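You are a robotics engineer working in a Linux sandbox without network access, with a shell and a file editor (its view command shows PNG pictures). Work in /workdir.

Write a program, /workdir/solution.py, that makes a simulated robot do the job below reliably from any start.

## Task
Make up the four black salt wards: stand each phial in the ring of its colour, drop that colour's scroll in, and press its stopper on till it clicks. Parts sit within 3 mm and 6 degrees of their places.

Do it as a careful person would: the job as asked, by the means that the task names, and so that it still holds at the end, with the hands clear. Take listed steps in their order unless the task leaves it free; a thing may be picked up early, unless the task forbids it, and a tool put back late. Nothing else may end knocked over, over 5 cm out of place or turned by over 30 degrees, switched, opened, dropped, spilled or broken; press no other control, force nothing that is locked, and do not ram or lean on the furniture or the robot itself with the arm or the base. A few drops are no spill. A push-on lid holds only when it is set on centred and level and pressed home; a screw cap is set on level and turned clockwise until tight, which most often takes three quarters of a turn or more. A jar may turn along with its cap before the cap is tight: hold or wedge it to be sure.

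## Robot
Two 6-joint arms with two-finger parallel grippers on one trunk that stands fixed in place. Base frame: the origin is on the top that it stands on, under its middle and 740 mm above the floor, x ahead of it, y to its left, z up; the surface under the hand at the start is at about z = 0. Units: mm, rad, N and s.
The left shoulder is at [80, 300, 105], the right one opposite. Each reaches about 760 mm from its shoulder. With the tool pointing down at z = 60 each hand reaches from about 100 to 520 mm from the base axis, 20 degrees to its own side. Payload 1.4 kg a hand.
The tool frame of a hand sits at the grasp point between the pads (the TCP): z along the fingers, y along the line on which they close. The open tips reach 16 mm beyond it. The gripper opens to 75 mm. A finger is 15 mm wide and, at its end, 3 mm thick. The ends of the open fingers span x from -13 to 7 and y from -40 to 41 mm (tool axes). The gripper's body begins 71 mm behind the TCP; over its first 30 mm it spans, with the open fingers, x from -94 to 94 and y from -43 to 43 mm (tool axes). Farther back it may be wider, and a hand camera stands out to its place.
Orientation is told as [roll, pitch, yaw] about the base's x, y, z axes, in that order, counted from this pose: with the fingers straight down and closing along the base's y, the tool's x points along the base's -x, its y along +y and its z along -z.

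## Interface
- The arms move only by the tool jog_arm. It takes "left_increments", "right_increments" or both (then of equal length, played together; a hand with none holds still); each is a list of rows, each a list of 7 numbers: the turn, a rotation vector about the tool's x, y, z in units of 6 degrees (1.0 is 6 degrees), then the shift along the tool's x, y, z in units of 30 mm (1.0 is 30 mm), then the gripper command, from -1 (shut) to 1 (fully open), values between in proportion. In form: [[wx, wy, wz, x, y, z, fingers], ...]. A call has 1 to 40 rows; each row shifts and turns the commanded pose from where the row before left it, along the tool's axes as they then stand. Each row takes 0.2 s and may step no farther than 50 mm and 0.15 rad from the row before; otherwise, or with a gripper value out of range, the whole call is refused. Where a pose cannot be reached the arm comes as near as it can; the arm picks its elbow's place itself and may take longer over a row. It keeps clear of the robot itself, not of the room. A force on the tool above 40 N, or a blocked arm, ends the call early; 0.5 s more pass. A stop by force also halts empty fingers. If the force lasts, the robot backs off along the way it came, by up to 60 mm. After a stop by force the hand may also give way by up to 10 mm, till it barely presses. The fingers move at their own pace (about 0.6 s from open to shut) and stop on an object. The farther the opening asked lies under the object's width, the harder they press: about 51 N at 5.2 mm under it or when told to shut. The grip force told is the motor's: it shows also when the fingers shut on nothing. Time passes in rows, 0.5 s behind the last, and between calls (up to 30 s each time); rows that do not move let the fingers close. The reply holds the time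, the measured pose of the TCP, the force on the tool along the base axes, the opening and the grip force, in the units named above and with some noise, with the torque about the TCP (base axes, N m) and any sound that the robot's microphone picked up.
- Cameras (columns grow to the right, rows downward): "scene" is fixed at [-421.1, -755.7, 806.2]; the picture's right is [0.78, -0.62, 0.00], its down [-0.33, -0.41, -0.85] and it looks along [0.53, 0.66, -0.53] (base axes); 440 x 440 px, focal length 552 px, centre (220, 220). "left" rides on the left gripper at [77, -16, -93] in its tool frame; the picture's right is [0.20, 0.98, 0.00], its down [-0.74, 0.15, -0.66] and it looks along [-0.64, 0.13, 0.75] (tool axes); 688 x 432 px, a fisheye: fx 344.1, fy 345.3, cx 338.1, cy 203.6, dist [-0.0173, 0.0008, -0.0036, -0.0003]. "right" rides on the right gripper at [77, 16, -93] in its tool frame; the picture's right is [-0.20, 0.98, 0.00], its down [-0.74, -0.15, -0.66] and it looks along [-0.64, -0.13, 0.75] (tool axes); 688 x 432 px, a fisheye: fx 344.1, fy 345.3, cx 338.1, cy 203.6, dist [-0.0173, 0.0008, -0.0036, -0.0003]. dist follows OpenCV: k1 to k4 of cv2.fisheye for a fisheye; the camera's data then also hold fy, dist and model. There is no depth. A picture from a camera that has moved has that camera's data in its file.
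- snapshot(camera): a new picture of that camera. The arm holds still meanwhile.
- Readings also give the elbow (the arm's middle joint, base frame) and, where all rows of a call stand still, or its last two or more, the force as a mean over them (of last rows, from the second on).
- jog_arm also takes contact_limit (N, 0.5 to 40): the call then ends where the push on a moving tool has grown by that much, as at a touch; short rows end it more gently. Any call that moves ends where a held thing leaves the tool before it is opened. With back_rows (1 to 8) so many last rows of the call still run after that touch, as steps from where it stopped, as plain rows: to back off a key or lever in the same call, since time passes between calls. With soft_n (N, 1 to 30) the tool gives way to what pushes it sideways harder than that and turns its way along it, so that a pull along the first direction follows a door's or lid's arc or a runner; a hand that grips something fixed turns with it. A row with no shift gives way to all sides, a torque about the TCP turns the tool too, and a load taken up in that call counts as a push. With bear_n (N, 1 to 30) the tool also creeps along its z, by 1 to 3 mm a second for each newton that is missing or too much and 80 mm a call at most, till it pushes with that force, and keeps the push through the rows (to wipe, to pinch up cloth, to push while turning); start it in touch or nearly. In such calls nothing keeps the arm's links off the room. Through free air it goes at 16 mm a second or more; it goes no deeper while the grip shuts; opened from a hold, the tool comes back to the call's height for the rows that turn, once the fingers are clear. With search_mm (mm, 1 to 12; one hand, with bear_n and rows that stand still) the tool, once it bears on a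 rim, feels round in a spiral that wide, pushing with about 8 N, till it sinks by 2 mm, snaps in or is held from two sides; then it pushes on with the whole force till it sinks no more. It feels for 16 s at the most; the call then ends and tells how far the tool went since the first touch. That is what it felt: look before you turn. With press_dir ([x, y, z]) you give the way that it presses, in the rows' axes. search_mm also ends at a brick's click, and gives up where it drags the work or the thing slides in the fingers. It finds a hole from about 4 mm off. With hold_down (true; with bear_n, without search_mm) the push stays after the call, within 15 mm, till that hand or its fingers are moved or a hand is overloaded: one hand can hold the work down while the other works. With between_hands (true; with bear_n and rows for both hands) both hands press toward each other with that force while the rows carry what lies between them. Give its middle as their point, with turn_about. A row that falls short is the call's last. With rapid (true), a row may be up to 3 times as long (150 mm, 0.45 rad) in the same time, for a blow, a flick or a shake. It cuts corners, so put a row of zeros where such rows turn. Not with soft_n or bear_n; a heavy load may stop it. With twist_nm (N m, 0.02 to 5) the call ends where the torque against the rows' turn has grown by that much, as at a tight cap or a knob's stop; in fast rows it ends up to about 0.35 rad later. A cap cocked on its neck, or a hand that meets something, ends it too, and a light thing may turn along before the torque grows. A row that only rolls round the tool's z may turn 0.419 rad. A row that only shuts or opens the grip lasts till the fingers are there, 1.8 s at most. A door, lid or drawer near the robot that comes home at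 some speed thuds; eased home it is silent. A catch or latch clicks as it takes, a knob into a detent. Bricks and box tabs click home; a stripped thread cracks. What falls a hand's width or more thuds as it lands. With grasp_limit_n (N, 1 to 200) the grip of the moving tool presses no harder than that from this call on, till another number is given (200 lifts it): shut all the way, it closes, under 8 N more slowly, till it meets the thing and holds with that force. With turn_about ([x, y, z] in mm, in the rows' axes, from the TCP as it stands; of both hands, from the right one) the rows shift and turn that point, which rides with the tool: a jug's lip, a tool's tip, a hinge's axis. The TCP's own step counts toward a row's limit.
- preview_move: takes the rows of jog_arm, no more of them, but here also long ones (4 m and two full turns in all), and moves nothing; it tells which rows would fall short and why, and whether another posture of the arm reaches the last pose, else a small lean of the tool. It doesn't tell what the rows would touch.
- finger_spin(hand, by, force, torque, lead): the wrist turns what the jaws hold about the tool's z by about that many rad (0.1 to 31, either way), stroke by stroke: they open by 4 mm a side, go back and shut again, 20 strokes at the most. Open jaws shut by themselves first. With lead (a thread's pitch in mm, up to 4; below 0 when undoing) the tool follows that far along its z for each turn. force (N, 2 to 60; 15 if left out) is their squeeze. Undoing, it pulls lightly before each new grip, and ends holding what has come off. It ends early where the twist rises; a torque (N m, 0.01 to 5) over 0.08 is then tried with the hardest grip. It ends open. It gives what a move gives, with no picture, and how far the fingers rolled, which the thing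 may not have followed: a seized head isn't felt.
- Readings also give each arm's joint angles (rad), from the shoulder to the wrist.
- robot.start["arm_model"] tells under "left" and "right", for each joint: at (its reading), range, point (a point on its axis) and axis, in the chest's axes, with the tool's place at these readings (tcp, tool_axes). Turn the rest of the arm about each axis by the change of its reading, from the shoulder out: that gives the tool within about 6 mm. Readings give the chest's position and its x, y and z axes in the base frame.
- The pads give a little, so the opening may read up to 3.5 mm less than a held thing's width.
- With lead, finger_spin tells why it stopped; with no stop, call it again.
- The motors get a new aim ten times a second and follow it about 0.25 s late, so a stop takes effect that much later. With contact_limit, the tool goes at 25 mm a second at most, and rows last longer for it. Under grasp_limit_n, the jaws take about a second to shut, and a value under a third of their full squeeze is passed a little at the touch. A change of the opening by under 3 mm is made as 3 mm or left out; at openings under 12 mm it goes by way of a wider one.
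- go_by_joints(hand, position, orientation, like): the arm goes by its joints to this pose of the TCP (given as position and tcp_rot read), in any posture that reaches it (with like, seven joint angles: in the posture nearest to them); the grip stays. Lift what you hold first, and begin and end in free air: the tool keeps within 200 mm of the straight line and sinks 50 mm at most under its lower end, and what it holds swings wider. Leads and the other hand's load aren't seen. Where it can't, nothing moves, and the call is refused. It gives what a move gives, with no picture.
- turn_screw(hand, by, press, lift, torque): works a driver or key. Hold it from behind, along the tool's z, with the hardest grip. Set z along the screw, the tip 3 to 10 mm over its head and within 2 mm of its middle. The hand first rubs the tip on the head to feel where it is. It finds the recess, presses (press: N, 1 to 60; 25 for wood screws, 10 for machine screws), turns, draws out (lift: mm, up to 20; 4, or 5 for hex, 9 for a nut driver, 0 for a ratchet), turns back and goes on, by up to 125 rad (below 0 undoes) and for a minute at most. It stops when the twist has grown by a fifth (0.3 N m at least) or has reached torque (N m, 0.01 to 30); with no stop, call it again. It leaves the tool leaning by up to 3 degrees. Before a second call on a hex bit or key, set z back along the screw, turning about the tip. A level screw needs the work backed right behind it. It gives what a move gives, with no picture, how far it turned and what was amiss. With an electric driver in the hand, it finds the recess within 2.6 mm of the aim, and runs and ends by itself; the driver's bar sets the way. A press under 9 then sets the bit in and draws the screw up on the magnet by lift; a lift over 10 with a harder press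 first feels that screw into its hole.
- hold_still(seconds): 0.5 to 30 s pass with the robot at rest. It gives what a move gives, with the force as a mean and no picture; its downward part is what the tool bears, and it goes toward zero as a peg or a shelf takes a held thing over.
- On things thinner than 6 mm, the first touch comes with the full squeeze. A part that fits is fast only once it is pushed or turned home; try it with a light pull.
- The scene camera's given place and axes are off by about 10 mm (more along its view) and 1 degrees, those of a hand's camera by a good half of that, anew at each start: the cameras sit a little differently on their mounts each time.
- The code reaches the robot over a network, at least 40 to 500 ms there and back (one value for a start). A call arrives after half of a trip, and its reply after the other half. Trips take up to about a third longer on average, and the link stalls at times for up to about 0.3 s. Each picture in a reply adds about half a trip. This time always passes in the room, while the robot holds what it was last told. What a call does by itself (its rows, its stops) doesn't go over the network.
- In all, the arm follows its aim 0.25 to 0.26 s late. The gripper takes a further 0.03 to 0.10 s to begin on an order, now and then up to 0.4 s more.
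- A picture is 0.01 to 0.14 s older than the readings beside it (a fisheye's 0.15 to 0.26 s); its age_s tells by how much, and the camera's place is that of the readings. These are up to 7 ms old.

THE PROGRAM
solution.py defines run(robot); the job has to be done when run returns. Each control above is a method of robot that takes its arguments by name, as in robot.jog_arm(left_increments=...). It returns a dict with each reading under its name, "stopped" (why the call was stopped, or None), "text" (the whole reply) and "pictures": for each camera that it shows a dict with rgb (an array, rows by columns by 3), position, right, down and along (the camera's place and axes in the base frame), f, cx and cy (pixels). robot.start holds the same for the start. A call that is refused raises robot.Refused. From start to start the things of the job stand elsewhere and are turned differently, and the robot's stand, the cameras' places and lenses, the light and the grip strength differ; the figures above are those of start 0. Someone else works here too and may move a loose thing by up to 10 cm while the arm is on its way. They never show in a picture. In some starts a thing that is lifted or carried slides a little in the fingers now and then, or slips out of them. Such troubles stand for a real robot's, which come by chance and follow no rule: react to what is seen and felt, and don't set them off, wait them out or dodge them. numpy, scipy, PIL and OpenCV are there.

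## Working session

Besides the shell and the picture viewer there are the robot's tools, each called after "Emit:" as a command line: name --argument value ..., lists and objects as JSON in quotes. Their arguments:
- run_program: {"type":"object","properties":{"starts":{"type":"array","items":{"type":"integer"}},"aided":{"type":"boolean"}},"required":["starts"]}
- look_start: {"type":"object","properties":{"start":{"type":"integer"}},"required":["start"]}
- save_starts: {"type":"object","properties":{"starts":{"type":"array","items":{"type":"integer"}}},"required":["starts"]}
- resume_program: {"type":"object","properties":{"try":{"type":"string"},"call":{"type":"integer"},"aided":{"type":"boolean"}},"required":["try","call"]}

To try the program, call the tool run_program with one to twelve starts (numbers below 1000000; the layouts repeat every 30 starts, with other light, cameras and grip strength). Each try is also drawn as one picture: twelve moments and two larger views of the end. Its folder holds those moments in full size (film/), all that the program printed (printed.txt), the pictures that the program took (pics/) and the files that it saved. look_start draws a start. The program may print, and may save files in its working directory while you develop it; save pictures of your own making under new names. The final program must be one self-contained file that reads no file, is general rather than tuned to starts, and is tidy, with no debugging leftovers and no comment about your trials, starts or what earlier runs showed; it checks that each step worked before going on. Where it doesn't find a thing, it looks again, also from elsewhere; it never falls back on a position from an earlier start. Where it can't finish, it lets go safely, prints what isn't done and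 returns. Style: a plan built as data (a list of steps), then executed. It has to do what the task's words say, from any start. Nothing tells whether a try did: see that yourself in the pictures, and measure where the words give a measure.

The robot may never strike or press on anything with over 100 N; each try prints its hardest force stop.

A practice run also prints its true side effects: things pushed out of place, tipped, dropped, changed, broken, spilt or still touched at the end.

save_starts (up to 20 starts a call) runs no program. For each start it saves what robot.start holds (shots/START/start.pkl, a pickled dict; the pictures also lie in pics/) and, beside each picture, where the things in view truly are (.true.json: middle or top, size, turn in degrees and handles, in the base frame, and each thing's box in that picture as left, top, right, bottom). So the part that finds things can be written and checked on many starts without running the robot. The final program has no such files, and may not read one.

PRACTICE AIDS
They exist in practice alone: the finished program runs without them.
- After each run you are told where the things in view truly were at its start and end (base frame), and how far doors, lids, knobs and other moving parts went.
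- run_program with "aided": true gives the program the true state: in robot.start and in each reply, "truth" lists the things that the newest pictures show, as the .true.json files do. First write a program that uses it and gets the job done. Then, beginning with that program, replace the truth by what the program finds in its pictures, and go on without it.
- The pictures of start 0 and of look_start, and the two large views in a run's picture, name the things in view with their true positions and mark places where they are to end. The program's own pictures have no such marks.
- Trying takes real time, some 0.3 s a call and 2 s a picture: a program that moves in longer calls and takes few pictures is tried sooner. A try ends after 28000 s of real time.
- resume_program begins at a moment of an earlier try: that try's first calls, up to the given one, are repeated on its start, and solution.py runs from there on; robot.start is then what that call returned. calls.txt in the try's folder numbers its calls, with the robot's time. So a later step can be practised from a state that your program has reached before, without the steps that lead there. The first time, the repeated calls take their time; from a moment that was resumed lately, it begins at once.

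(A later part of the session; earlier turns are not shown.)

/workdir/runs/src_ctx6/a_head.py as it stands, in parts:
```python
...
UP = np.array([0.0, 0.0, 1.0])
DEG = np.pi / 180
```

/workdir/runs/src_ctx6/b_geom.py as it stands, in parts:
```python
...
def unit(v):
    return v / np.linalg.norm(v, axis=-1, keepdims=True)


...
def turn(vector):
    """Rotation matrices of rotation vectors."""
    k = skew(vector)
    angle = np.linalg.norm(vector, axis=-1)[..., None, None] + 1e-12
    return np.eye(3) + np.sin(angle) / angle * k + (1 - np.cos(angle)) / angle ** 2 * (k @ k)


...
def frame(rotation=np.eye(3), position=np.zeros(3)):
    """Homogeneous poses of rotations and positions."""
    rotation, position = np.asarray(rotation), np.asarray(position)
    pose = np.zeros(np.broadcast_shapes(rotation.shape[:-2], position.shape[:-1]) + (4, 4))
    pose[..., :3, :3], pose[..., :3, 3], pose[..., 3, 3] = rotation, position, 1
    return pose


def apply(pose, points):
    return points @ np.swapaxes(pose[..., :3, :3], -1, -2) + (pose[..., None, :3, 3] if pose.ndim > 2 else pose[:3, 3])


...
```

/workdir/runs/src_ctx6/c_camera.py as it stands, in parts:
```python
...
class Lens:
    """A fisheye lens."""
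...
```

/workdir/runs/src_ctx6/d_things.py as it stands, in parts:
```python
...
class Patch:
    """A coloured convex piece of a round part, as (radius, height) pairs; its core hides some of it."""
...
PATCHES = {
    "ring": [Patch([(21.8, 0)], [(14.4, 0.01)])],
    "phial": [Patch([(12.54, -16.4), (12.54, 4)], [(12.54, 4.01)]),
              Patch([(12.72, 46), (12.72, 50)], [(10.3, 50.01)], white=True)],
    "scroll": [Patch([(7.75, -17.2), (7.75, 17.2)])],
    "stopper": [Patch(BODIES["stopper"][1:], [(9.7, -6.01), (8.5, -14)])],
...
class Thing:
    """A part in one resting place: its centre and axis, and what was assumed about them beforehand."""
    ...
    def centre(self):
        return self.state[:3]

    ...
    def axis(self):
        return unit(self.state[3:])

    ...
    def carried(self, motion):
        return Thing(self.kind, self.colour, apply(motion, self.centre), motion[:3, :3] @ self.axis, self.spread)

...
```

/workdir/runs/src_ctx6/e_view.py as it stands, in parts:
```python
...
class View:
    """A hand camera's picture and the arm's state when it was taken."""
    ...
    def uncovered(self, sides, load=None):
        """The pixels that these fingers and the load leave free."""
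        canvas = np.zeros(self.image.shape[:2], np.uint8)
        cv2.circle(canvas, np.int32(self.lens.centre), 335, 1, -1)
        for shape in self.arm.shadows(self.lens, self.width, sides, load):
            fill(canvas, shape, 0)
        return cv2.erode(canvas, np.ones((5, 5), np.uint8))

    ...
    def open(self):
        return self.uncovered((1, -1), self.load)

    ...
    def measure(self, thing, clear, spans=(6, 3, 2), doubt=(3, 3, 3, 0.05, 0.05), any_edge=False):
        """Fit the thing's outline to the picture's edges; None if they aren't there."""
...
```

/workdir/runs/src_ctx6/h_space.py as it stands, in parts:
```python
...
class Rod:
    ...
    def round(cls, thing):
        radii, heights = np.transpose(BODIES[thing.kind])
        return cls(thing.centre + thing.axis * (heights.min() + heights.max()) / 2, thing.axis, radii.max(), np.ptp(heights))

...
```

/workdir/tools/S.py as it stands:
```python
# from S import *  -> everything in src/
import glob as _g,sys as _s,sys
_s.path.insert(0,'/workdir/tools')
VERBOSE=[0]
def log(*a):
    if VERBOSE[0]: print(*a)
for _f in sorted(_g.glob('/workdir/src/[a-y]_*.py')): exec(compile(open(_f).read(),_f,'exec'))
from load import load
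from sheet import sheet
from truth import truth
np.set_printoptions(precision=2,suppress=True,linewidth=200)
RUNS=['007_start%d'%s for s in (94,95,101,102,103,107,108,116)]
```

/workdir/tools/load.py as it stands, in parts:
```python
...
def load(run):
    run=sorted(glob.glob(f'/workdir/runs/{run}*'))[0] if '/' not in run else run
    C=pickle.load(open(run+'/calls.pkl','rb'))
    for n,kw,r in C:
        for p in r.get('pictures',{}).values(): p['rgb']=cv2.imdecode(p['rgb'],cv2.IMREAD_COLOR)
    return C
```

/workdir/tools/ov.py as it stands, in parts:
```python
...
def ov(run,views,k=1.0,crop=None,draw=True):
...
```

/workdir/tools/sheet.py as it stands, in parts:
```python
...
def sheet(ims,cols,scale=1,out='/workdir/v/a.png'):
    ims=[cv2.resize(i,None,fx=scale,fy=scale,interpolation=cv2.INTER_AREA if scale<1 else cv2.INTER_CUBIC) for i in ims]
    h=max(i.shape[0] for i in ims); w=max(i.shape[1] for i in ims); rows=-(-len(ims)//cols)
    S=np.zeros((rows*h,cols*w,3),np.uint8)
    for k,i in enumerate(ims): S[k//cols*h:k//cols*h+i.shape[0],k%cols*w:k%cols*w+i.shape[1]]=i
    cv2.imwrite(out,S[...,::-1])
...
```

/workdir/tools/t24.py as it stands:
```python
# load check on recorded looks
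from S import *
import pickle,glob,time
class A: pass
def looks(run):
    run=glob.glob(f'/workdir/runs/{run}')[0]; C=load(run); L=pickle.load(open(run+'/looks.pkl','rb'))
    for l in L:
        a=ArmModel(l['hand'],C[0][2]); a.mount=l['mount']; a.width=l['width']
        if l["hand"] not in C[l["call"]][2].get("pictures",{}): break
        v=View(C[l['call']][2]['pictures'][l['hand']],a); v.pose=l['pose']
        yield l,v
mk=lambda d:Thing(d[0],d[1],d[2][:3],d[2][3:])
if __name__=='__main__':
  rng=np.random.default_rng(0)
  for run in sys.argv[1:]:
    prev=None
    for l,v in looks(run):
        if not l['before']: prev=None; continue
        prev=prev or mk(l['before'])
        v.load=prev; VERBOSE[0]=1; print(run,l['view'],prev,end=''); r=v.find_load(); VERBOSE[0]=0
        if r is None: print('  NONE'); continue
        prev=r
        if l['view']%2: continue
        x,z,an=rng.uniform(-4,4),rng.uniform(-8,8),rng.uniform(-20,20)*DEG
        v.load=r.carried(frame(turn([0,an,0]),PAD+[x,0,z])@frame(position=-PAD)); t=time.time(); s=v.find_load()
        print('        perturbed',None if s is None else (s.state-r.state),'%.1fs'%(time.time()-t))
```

```bash
cd /workdir; for d in runs/014_start* runs/015_start{1,5,8,12,17}; do grep "   load (0" $d/log.txt | awk '{print $5, $6}' ; done > v/lm.txt; python3 -c "
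import numpy as np; a=np.loadtxt('v/lm.txt'); print(len(a),np.percentile(a[:,0],[0,1,5,25,50]),np.percentile(a[:,1],[0,1,5,25,50]))"; grep -c "did not click" runs/01[45]*/log.txt | tr '\n' ' '; grep -h "bear" runs/01[45]*/log.txt | grep snap | awk '{print $2}' | sort | uniq -c; grep -n -A22 "hop green scroll" runs/015_start17/log.txt | grep -v "route room\|view" | cut -c1-150 | head -60
```

```text
388 [0.59   0.63   0.6935 0.79   0.85  ] [0.28   0.5787 0.7335 0.87   0.9   ]
runs/014_start13/log.txt:0 runs/014_start20/log.txt:0 runs/014_start3/log.txt:0 runs/014_start4/log.txt:0 runs/015_start1/log.txt:0 runs/015_start12/log.txt:0 runs/015_start17/log.txt:0 runs/015_start18/log.txt:0 runs/015_start5/log.txt:0 runs/015_start8/log.txt:0       2 10
     24 18
      9 25
162:   hop green scroll right lean -85 cost 22.8 direct inf to [ 200.  -336.    25.8   -0.5   -0.9    0. ]
163:   hop green scroll right lean 65 cost 13.5 direct 13.5 to [407.7  -7.1 113.2   0.    0.    1. ]
166-   grasp shift [-0.2  0.6  0.3] at [ 271.9 -492.4   19.2] [ 273.98 -475.49    7.93   -0.12   -0.99   -0.01]
167-   at grasp [0.4 0.8 0.1]
168-   gripped 14.7 11.1 [0.5 0.7 0.5]
169-   load (0, 0, 0) 0.78 0.94 [-2.5 -1.1 -0.5] 6.8
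170-   load (0, 0, 0) 0.78 0.93 [-3.8 -1.2 -2.2] 5.4
171-   slid? (4, 0, 8) 0.97 1.26 [ 1.81  0.15 -1.36 -0.06 -0.    0.16]
174-   load (0, 0, 0) 0.85 0.89 [ 0.   0.1 -0.3] 1.3
176-   shows green phial 0.0 0.0 [0. 0. 0.]
177-   sees ('phial', 'green') None
178-   aim [-33.4 -36.1  45.5] lean 74 [407.7  -7.1 113.2]
179-   load (0, 0, 0) 0.84 0.89 [-0.   0.1 -0.1] 0.6
181-   sees ('phial', 'green') True
182-   aim [-1.7 -2.1 23.6] lean 74 [407.7  -7.  113.2]
183-      miss [ 1.5 -0.1  1.9]
184-      miss [0.7 1.2 0.2]
185-      miss [0.2 1.1 1.2]
--
330:   hop green scroll left lean 65 cost 14.1 direct 14.1 to [408.   -6.8 113.1   0.    0.    1. ]
331:   hop green scroll left lean 115 cost 22.2 direct inf to [ 215.  -216.     7.8    0.5   -0.9   -0. ]
335-   grasp shift [-0.1 -0.   0.5] at [ 228.1 -202.5   19.9] [ 216.08 -214.55    8.46    0.7     0.71   -0.01]
336-   at grasp [ 1.4 -0.9 -1.4]
337-   gripped 14.7 11.3 [ 2.  -2.6 -1.6]
338-   load (0, 0, 0) 0.86 0.95 [-2.6 -1.6 -0.4] 8.1
341-   load (0, 0, 0) 0.8 0.92 [ 0.3 -0.3 -0.4] 3.8
343-   sees ('phial', 'green') True
344-   aim [-34.9  30.6  50.1] lean 64 [408.   -6.8 113.1]
345-   load (0, 0, 0) 0.83 0.93 [ 0.  -0.3 -0.5] 3.5
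347-   sees ('phial', 'green') True
348-   aim [ 0.1  1.3 25. ] lean 64 [408.   -6.8 113.1]
349-      miss [ 1.2 -1.7  1.4]
350-      miss [ 0.  -1.3  0.2]
351-      miss [-0.  -1.4 -0.3]
352-      miss [-0.5 -0.5 -0.5]
353-   entering (0, 0) [ 4.4 -0.7  0.5] 1.0
```

```bash
cd /workdir; sed -n 162,400p runs/015_start17/log.txt | grep  "entering\|aim\|load\|SETBACK\|^drop\|slid\|set down" | cut -c1-110 | awk '/^drop blue/{exit} {printf "%s |", $0; if ($1=="entering"||$1=="SETBACK") print ""}' | tr -s ' ' | cut -c1-200; cd tools; cat > t31.py <<'E'
# estimated vs true load centre / phial at each look with a scroll or stopper in hand near the goal
from t24 import *
for run in sys.argv[1:]:
    d=glob.glob(f'/workdir/runs/{run}')[0]; C=load(d); L=pickle.load(open(d+'/looks.pkl','rb'))
    for l in L:
        if not l['load'] or l['load'][0]!='scroll': continue
        T={t['name']:t for t in C[l['call']][2].get('truth',[])}; c=l['load'][1]
        tool=l['pose']@np.linalg.inv(l['mount']); s=mk(l['load']).carried(tool); p=[mk(x) for x in l['things'] if x[:2]==('phial',c)]
        if not p or c+' phial' not in T or c+' scroll' not in T or np.linalg.norm((s.centre-p[0].centre)[:2])>8: continue
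        e=(s.centre-p[0].centre)-(np.array(T[c+' scroll']['centre'])-T[c+' phial']['centre'])
        h=np.arctan2(tool[1,2],tool[0,2]); 
        print(run,l['view'],c,'lean %.0f'%(np.arccos(-tool[2,2])/DEG),'est-true (fwd,left,up)',(e@turn(h*UP)).round(1),'tilt est',(s.axis@turn(h*UP)/DEG)[:2].round(0),'true',T[c+' scroll']['tilt'],mk(l['load']).state.round(2))
E
python3 t31.py 015_start17 | head -30
```

```text
 load (0, 0, 0) 0.78 0.94 [-2.5 -1.1 -0.5] 6.8 | load (0, 0, 0) 0.78 0.93 [-3.8 -1.2 -2.2] 5.4 | slid? (4, 0, 8) 0.97 1.26 [ 1.81 0.15 -1.36 -0.06 -0. 0.16] | load (0, 0, 0) 0.85 0.89 [ 0. 0.1 -0.3] 1
 aim [-0. 0. 32.7] lean 74 [407.7 -7. 113.2] | load (0, 0, 0) 0.85 0.89 [-0. 0.1 -0.1] 0.6 | aim [ 1.3 0.5 30.5] lean 74 [407.7 -7. 113.2] | entering (0, 0) [ 2.7 1.1 -1.6] 1.8 |
 aim [ 1. -0.3 32.8] lean 74 [407.7 -7. 113.2] | load (0, 0, 0) 0.85 0.89 [-0. 0.1 -0. ] 0.5 | aim [ 0.2 2.6 28.4] lean 74 [407.8 -6.9 113.1] | entering (1.2, 0) [ 3.6 1.3 -0.8] 1.0 |
 aim [ 1.4 1.6 33.8] lean 74 [407.8 -6.9 113.1] | load (0, 0, 0) 0.83 0.9 [-0. 0.1 -0. ] 0.6 | aim [ 0.4 -1.5 26.9] lean 74 [407.8 -6.9 113.1] | entering (-1.2, 0) [ 4.2 0.2 -1.1] 1.2 |
 aim [-0. -1. 33.3] lean 74 [407.8 -6.9 113.1] | load (0, 0, 0) 0.86 0.89 [-0. 0. 0.] 0.2 | aim [-1. 1.3 27.8] lean 74 [407.9 -6.8 113.1] | entering (0, 1) [ 2.3 0.3 -1. ] 1.4 |
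 aim [-1.2 0.3 33.1] lean 74 [407.9 -6.8 113.1] | load (0, 0, 0) 0.87 0.89 [-0. 0. -0.] 0.2 | aim [ 1.3 -0.5 28.2] lean 74 [407.9 -6.8 113.1] | entering (0, -1) [ 3.1 0.2 -0.3] 0.9 |
 aim [ 1.7 -1.1 33.5] lean 74 [407.9 -6.8 113.1] | load (0, 0, 0) 0.84 0.89 [-0. 0. -0.] 0.3 | aim [ 1.7 2.1 28.8] lean 74 [407.9 -6.8 113.1] | entering (2.4, 0) [ 3.9 0.5 -0.3] 1.7 |
 aim [ 1.6 1.4 32. ] lean 74 [407.9 -6.8 113.1] | load (0, 0, 0) 0.86 0.89 [-0. 0. -0.] 0.5 | aim [-2.2 -1.5 24.5] lean 74 [407.9 -6.8 113.1] | entering (-2.4, 0) [ 3.3 0.2 -2.1] 1.7 |
 SETBACK the green scroll won't go into the phial |
drop green 225 | load (0, 0, 0) 0.86 0.9 [-0. 0. -0.1] 0.2 | aim [-11.1 -45.4 44.7] lean 74 [407.9 -6.8 113.1] | load (0, 0, 0) 0.89 0.91 [-0. 0. -0.] 0.3 | aim [-2.4 -0.1 25.4] lean 74 [407.9 -6.8 11
 aim [ 2.3 -0.4 32.5] lean 74 [407.9 -6.8 113.1] | load (0, 0, 0) 0.91 0.9 [-0. 0. -0.] 0.2 | aim [ 0.5 0.7 29.9] lean 74 [408. -6.8 113.1] | entering (0, 0) [ 3.6 -0.1 -0.5] 0.7 |
 aim [ 0. -1. 31.3] lean 74 [408. -6.8 113.1] | load (0, 0, 0) 0.85 0.9 [ 0. 0. -0.] 0.3 | aim [ 0.6 1.4 29.3] lean 74 [408. -6.8 113.1] | entering (1.2, 0) [ 3.9 -1. -1. ] 2.0 |
 aim [ 0.9 1.3 31.6] lean 74 [408. -6.8 113.1] | load (0, 0, 0) 0.85 0.9 [-0. 0. -0.] 0.3 | aim [-0.6 -1.3 24.7] lean 74 [407.9 -6.8 113.1] | entering (-1.2, 0) [ 1.6 0.5 -1.3] 1.0 |
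 aim [-1.1 -0.9 32.1] lean 74 [407.9 -6.8 113.1] | load (0, 0, 0) 0.87 0.9 [-0. 0. 0.] 0.3 | aim [ 0.7 1.4 30.7] lean 74 [407.9 -6.8 113.1] | entering (0, 1) [ 3.4 0.5 -0.5] 0.7 |
 aim [-0.5 0.1 31.5] lean 74 [407.9 -6.8 113.1] | load (0, 0, 0) 0.86 0.9 [ 0. 0. -0.] 0.0 | aim [ 1.2 -0.5 28.9] lean 74 [407.9 -6.8 113.1] | entering (0, -1) [ 3.2 -0.2 -1.6] 0.9 |
 aim [ 1. -0.5 31.9] lean 74 [407.9 -6.8 113.1] | load (0, 0, 0) 0.85 0.9 [ 0. 0. -0.] 0.1 | aim [ 2.6 1.7 29.6] lean 74 [408. -6.8 113.1] | entering (2.4, 0) [ 2.8 -0.2 -0.4] 0.8 |
 aim [ 2. 0.4 31.4] lean 74 [408. -6.8 113.1] | load (0, 0, 0) 0.84 0.9 [-0. 0. -0.] 0.0 | aim [-2.1 -1.8 24.8] lean 74 [407.9 -6.8 113.1] | entering (-2.4, 0) [ 2.4 0.9 -1.5] 1.3 |
 SETBACK the green scroll won't go into the phial |
 load (0, 0, 0) 0.83 0.93 [-0.3 -0.1 0.2] 0.6 | set down [0.5 0.7 2.9] 2.453568829277059 |drop green 282 | load (0, 0, 0) 0.86 0.95 [-2.6 -1.6 -0.4] 8.1 | load (0, 0, 0) 0.8 0.92 [ 0.3 -0.3 -0.4] 3.8 
 aim [ 1.7 0.6 31.7] lean 64 [408. -6.8 113.1] | load (0, 0, 0) 0.83 0.92 [ 0. -0.1 -0.4] 2.7 | aim [ 0.7 -1.5 30.9] lean 63 [408. -6.8 113.1] | entering (0, 0) [ 5. -0.4 0.6] 1.5 |
 aim [ 1.2 0.6 31.5] lean 63 [408. -6.8 113.1] | load (0, 0, 0) 0.87 0.93 [-0. -0.1 -0.4] 2.7 | aim [ 0.4 -1.5 28.1] lean 63 [408. -6.8 113.1] | entering (1.2, 0) [ 4.4 -1.1 0.4] 1.7 |
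 aim [ 1.5 0.1 31.3] lean 63 [408. -6.8 113.1] | load (0, 0, 0) 0.84 0.93 [-0. -0.1 -0.6] 3.1 | aim [-0.4 -0.3 27. ] lean 62 [408. -6.8 113.1] | entering (-1.2, 0) [-0.6 -0.4 -7.6] 0.7 |
015_start17 46 red lean 21 est-true (fwd,left,up) [-0.1  0.1 -0. ] tilt est [0. 0.] true 1 [ 3.81  0.04 18.49 -0.36 -0.   -0.93]
015_start17 51 green lean 74 est-true (fwd,left,up) [-3.4  0.7 -1.2] tilt est [ 0. -0.] true 10 [11.61  0.11 16.01 -0.96 -0.01 -0.28]
015_start17 52 green lean 74 est-true (fwd,left,up) [-2.5  0.3 -1.3] tilt est [-1. -0.] true 10 [11.57  0.12 16.08 -0.96 -0.01 -0.28]
015_start17 53 green lean 74 est-true (fwd,left,up) [-2.4  0.5 -1.4] tilt est [-0. -0.] true 10 [11.54  0.13 16.14 -0.96 -0.01 -0.28]
015_start17 54 green lean 74 est-true (fwd,left,up) [-3.   1.  -0.9] tilt est [-0.  0.] true 10 [11.52  0.13 16.18 -0.96 -0.01 -0.28]
015_start17 55 green lean 74 est-true (fwd,left,up) [-3.2  1.1 -1. ] tilt est [ 0. -0.] true 10 [11.52  0.14 16.18 -0.96 -0.01 -0.28]
015_start17 56 green lean 74 est-true (fwd,left,up) [-3.6  0.4 -0.6] tilt est [-0.  0.] true 10 [11.48  0.17 16.2  -0.96 -0.01 -0.28]
015_start17 57 green lean 74 est-true (fwd,left,up) [-2.8  0.4 -1. ] tilt est [-0. -0.] true 10 [11.47  0.16 16.23 -0.96 -0.01 -0.28]
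015_start17 58 green lean 73 est-true (fwd,left,up) [-3.1  0.  -1.3] tilt est [0. 0.] true 10 [11.45  0.15 16.28 -0.96 -0.01 -0.28]
015_start17 60 green lean 73 est-true (fwd,left,up) [-3.   0.6 -1.4] tilt est [ 0. -0.] true 10 [11.41  0.15 16.35 -0.96 -0.01 -0.28]
015_start17 61 green lean 74 est-true (fwd,left,up) [-2.5  1.2 -0.9] tilt est [-0.  0.] true 10 [11.39  0.15 16.38 -0.96 -0.01 -0.28]
015_start17 62 green lean 74 est-true (fwd,left,up) [-2.9  1.7 -1.5] tilt est [-0. -0.] true 10 [11.38  0.16 16.41 -0.96 -0.02 -0.28]
015_start17 63 green lean 73 est-true (fwd,left,up) [-3.6  1.8 -1.1] tilt est [ 0. -0.] true 10 [11.37  0.15 16.43 -0.96 -0.02 -0.28]
015_start17 64 green lean 74 est-true (fwd,left,up) [-3.1  2.  -1.1] tilt est [-0.  1.] true 11 [11.37  0.17 16.42 -0.96 -0.02 -0.28]
015_start17 65 green lean 74 est-true (fwd,left,up) [-3.5  0.1 -0.9] tilt est [-0.  0.] true 10 [11.37  0.17 16.43 -0.96 -0.02 -0.28]
015_start17 66 green lean 74 est-true (fwd,left,up) [-2.7  1.9 -1.2] tilt est [-0.  0.] true 11 [11.37  0.16 16.44 -0.96 -0.02 -0.28]
015_start17 67 green lean 73 est-true (fwd,left,up) [-2.9  1.4 -1. ] tilt est [ 1. -0.] true 10 [11.37  0.16 16.44 -0.96 -0.02 -0.28]
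015_start17 73 green lean 64 est-true (fwd,left,up) [-6.1 -0.6  0.2] tilt est [-0.  0.] true 1 [11.14  0.02 17.41 -0.9  -0.04 -0.44]
015_start17 74 green lean 64 est-true (fwd,left,up) [-5.3 -0.8  0.1] tilt est [-1.  0.] true 1 [11.13 -0.05 17.36 -0.89 -0.03 -0.45]
015_start17 75 green lean 63 est-true (fwd,left,up) [-5.4 -1.   0.3] tilt est [-1.  0.] true 1 [11.11 -0.1  17.31 -0.89 -0.03 -0.46]
015_start17 76 green lean 63 est-true (fwd,left,up) [-4.7 -0.2  0.2] tilt est [-1.  0.] true 2 [10.99 -0.14 17.37 -0.88 -0.03 -0.47]
015_start17 81 blue lean 20 est-true (fwd,left,up) [-0.6  0.   1.2] tilt est [ 0. -0.] true 1 [ 5.41  0.11 18.57 -0.35  0.   -0.94]
015_start17 87 yellow lean 20 est-true (fwd,left,up) [-1.2 -0.5  0.3] tilt est [-0.  0.] true 0 [ 4.07 -0.01 17.75 -0.35  0.01 -0.94]
```

```bash
cd /workdir/tools; rm -f ../v/a.png; python3 ov.py 015_start17 48,49,52,70,71,73 3 3.4 270,180,420,350
```

```text
(no output)
```

View /workdir/v/a.png

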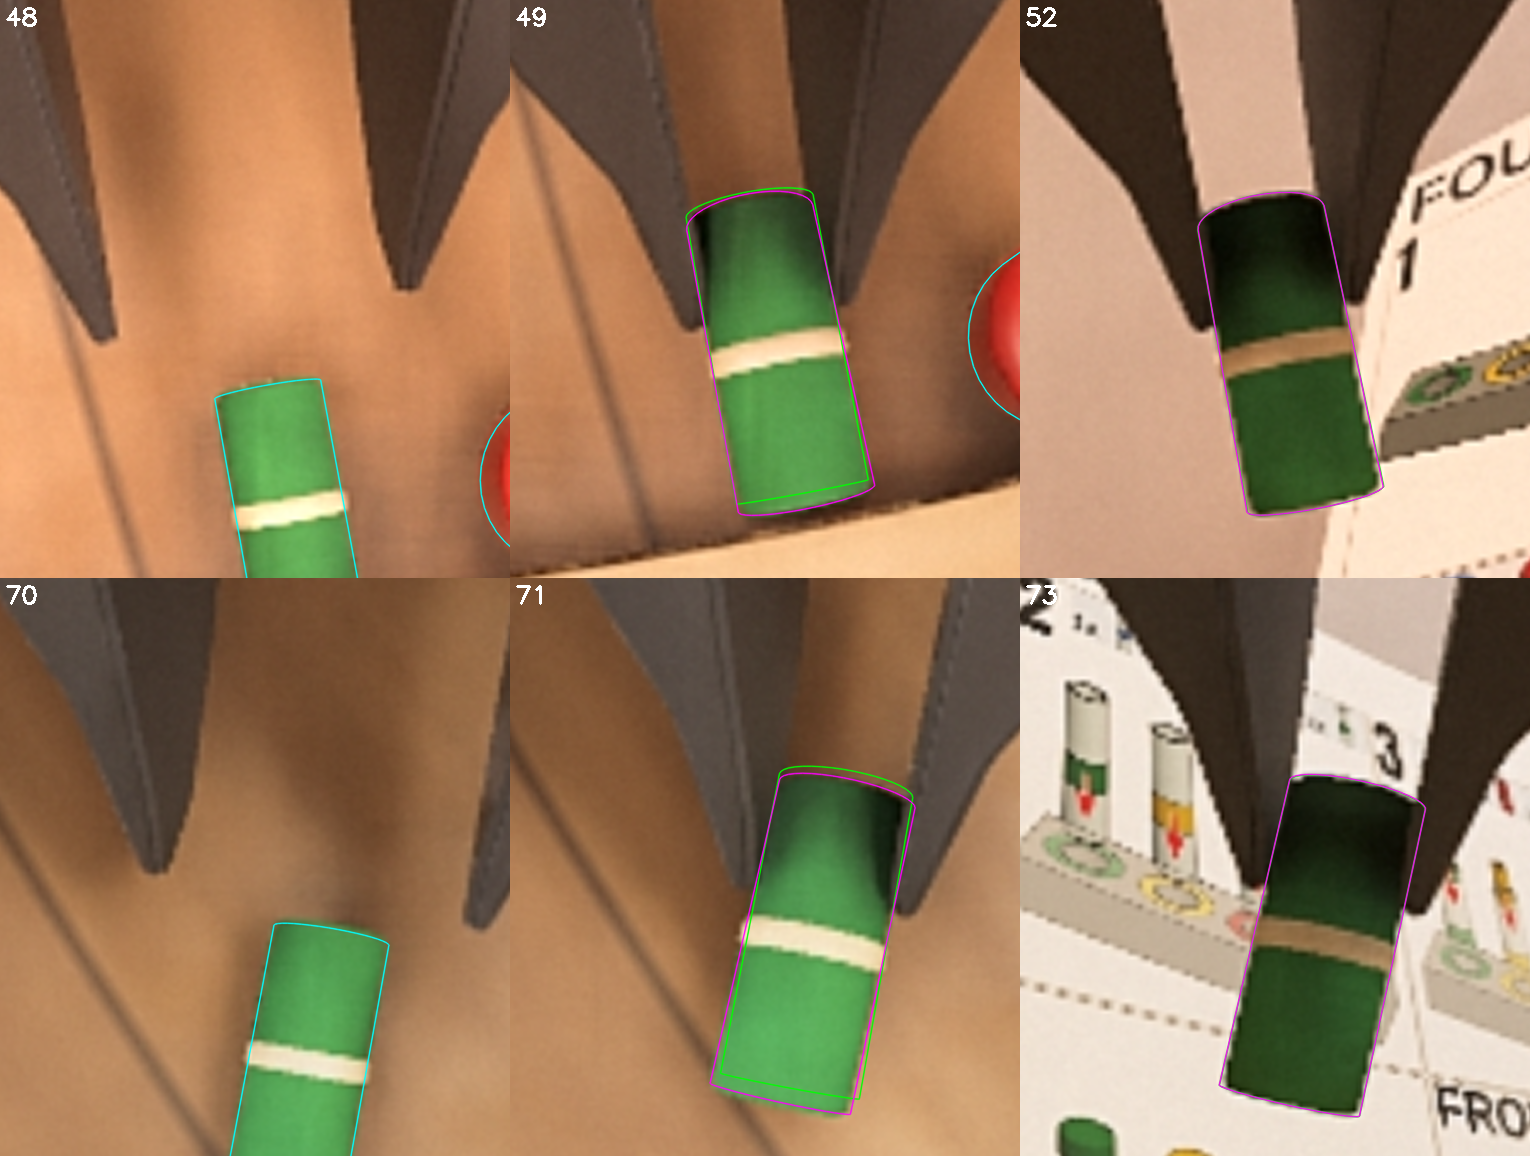

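```bash
cd /workdir/tools; rm -f ../v/a.png; python3 - <<'E'
from ov import *
a=ov('015_start17',[48],6.0,(320,280,395,400),False)+ov('015_start17',[49,52],6.0,(315,225,390,345),False)+ov('015_start17',[71],6.0,(322,228,397,348),False)
sheet([np.uint8(255*(x/255.)**.7) for x in a],4)
E
```

```text
(no output)
```

View /workdir/v/a.png

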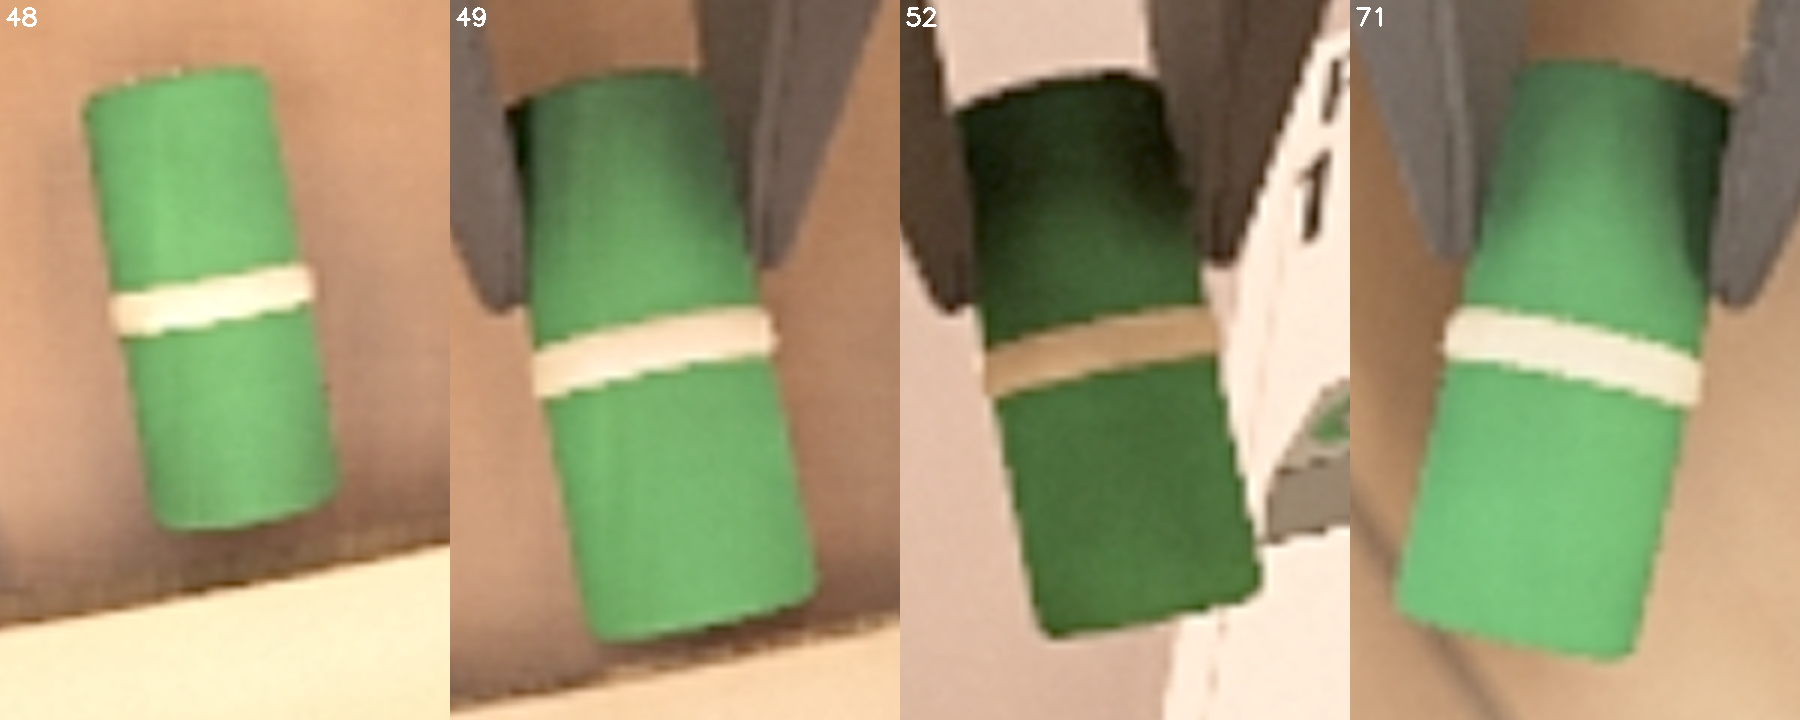

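```bash
cd /workdir/tools; cat > t32.py <<'E'
# scroll profile against truth
from t24 import *
import os
if not os.path.exists('../v/t32.pkl'):
  D=[]
  for run in '014_start3 014_start4 014_start13 014_start20 015_start1 015_start12 015_start17 015_start18 015_start5 015_start8'.split():
    C=load(glob.glob(f'/workdir/runs/{run}')[0]); n={}
    for l,v in looks(run):
        T={t['name']:t for t in C[l['call']][2].get('truth',[])}; th=[mk(x) for x in l['things']]
        tool=l['pose']@np.linalg.inv(l['mount'])
        if l['load'] and l['load'][0]=='scroll':
            c=l['load'][1]; s=mk(l['load']).carried(tool); p=[t for t in th if t.key==('phial',c)]
            if not p or c+' phial' not in T or c+' scroll' not in T or np.linalg.norm((s.centre-p[0].centre)[:2])>60 or T[c+' scroll']['tilt']>2: continue
            n[c]=n.get(c,0)+1
            if n[c]>3: continue
            ref=Thing('scroll',c,p[0].centre+np.array(T[c+' scroll']['centre'])-T[c+' phial']['centre'])
            D.append(('side' if -tool[2,2]<.7 else 'held',run,v.image,v.lens,v.pose,v.uncovered([np.sign(l['mount'][1,3])]),ref.key,ref.state))
        elif not l['load']:
            for t in th:
                if t.kind=='scroll' and t.centre[2]<50 and np.linalg.norm(t.centre-v.eye)<190 and unit(t.centre-v.eye)@v.pose[:3,2]>.8:
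                    ref=t.carried(frame(position=[0,0,(0.8 if t.upright else 0)])); D.append(('up' if t.upright else 'lying',run,v.image,v.lens,v.pose,v.clear(t,[o for o in th if o is not t]),ref.key,ref.state))
  pickle.dump([(d[0],d[1],d[2],dict(f=d[3].focal[0],fy=d[3].focal[1],cx=d[3].centre[0],cy=d[3].centre[1],dist=d[3].stretch[:-1][::-1]),*d[4:]) for d in D],open('../v/t32.pkl','wb'))
D=pickle.load(open('../v/t32.pkl','rb'))
for r,h,c in eval(sys.argv[1]):
    PATCHES['scroll']=[Patch([(r-c,-h),(r,c-h),(r,h-c),(r-c,h)])]; R={}
    for kind,run,im,lens,pose,clear,key,st in D:
        v=View.__new__(View); v.image,v.lens,v.pose,v.masks=im,Lens(lens),pose,{}; t=Thing(*key,st[:3],st[3:])
        s=v.measure(t,clear,(4,3,2,2),any_edge=kind in('held','side'))
        if s:
            cen=apply(pose,s.state[:3]); ax=unit(pose[:3,:3]@s.state[3:]); ray=unit(t.centre-v.eye); up=unit(t.axis-ray*(ray@t.axis))
            R.setdefault(kind,[]).append((s.quality,(cen-t.centre)@ray,(cen-t.centre)@up,(ax-t.axis)@unit(ray-t.axis*(ray@t.axis))/DEG))
    print(r,h,c,' | '.join(f"{k} n{len(x)} q{np.mean(x,0)[0]:.2f} d{np.median(x,0)[1]:.1f}±{np.std(x,0)[1]:.1f} u{np.median(x,0)[2]:.1f} t{np.median(x,0)[3]:.1f}±{np.std(x,0)[3]:.1f}" for k,x in sorted(R.items())))
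E
python3 t32.py "[(7.75,17.2,0),(7.6,18,1),(7.6,18,.6),(7.6,18,1.4),(7.5,18,1),(7.7,18,1),(7.6,17.8,1),(7.7,17.8,1),(7.7,17.8,.7)]"
```

```text
7.75 17.2 0 held n70 q0.89 d-1.2±1.2 u0.2 t-1.2±1.7 | lying n8 q0.75 d-5.4±2.6 u-0.0 t-0.5±3.1 | side n8 q0.79 d-4.7±1.3 u0.6 t-2.3±3.8 | up n41 q0.79 d1.1±2.2 u-0.6 t0.0±1.9
7.6 18 1 held n70 q0.90 d-1.2±1.1 u0.0 t-1.1±1.1 | lying n8 q0.89 d1.0±1.5 u-0.1 t0.0±1.5 | side n8 q0.89 d-0.7±1.1 u0.5 t1.2±1.7 | up n41 q0.79 d-1.6±2.3 u-0.6 t-0.5±1.9
7.6 18 0.6 held n70 q0.90 d-0.8±1.3 u-0.0 t-3.1±1.3 | lying n8 q0.88 d2.0±1.6 u-0.0 t-0.0±2.0 | side n8 q0.89 d0.4±1.0 u0.5 t0.6±0.8 | up n41 q0.78 d-0.7±2.3 u-0.6 t-1.9±1.7
7.6 18 1.4 held n70 q0.89 d-1.9±0.9 u0.0 t1.1±1.1 | lying n8 q0.89 d-0.0±1.4 u0.0 t1.3±1.2 | side n8 q0.86 d-1.6±1.0 u0.6 t1.5±2.3 | up n41 q0.78 d-2.1±2.3 u-0.6 t0.9±2.1
7.5 18 1 held n70 q0.90 d-2.5±1.4 u-0.0 t-2.2±1.5 | lying n8 q0.89 d1.4±1.3 u-0.1 t0.2±1.5 | side n8 q0.89 d-0.6±1.1 u0.5 t2.0±2.2 | up n41 q0.79 d-3.0±2.4 u-0.7 t-1.3±2.0
7.7 18 1 held n70 q0.90 d-0.4±0.9 u0.1 t-0.2±1.0 | lying n8 q0.89 d0.4±1.4 u-0.0 t-0.1±1.3 | side n8 q0.90 d-0.9±1.0 u0.5 t0.4±1.3 | up n41 q0.78 d0.1±2.3 u-0.6 t0.3±1.9
7.6 17.8 1 held n70 q0.90 d-1.8±0.9 u0.1 t-0.1±1.1 | lying n8 q0.89 d-1.4±1.4 u-0.0 t-0.2±1.3 | side n8 q0.90 d-2.3±1.0 u0.5 t0.5±1.3 | up n41 q0.79 d-1.8±2.3 u-0.6 t0.3±1.8
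7.7 17.8 1 held n70 q0.90 d-1.0±1.0 u0.1 t1.0±1.3 | lying n8 q0.89 d-2.0±1.3 u-0.0 t0.1±1.3 | side n8 q0.90 d-2.5±0.9 u0.5 t-0.2±0.9 | up n41 q0.79 d-0.3±2.3 u-0.5 t1.2±2.0
7.7 17.8 0.7 held n70 q0.90 d-0.7±1.0 u0.1 t-0.7±1.1 | lying n8 q0.88 d-1.0±1.7 u-0.0 t-0.2±1.7 | side n8 q0.90 d-1.7±0.9 u0.5 t0.1±0.6 | up n41 q0.78 d0.2±2.4 u-0.6 t0.1±1.9
```

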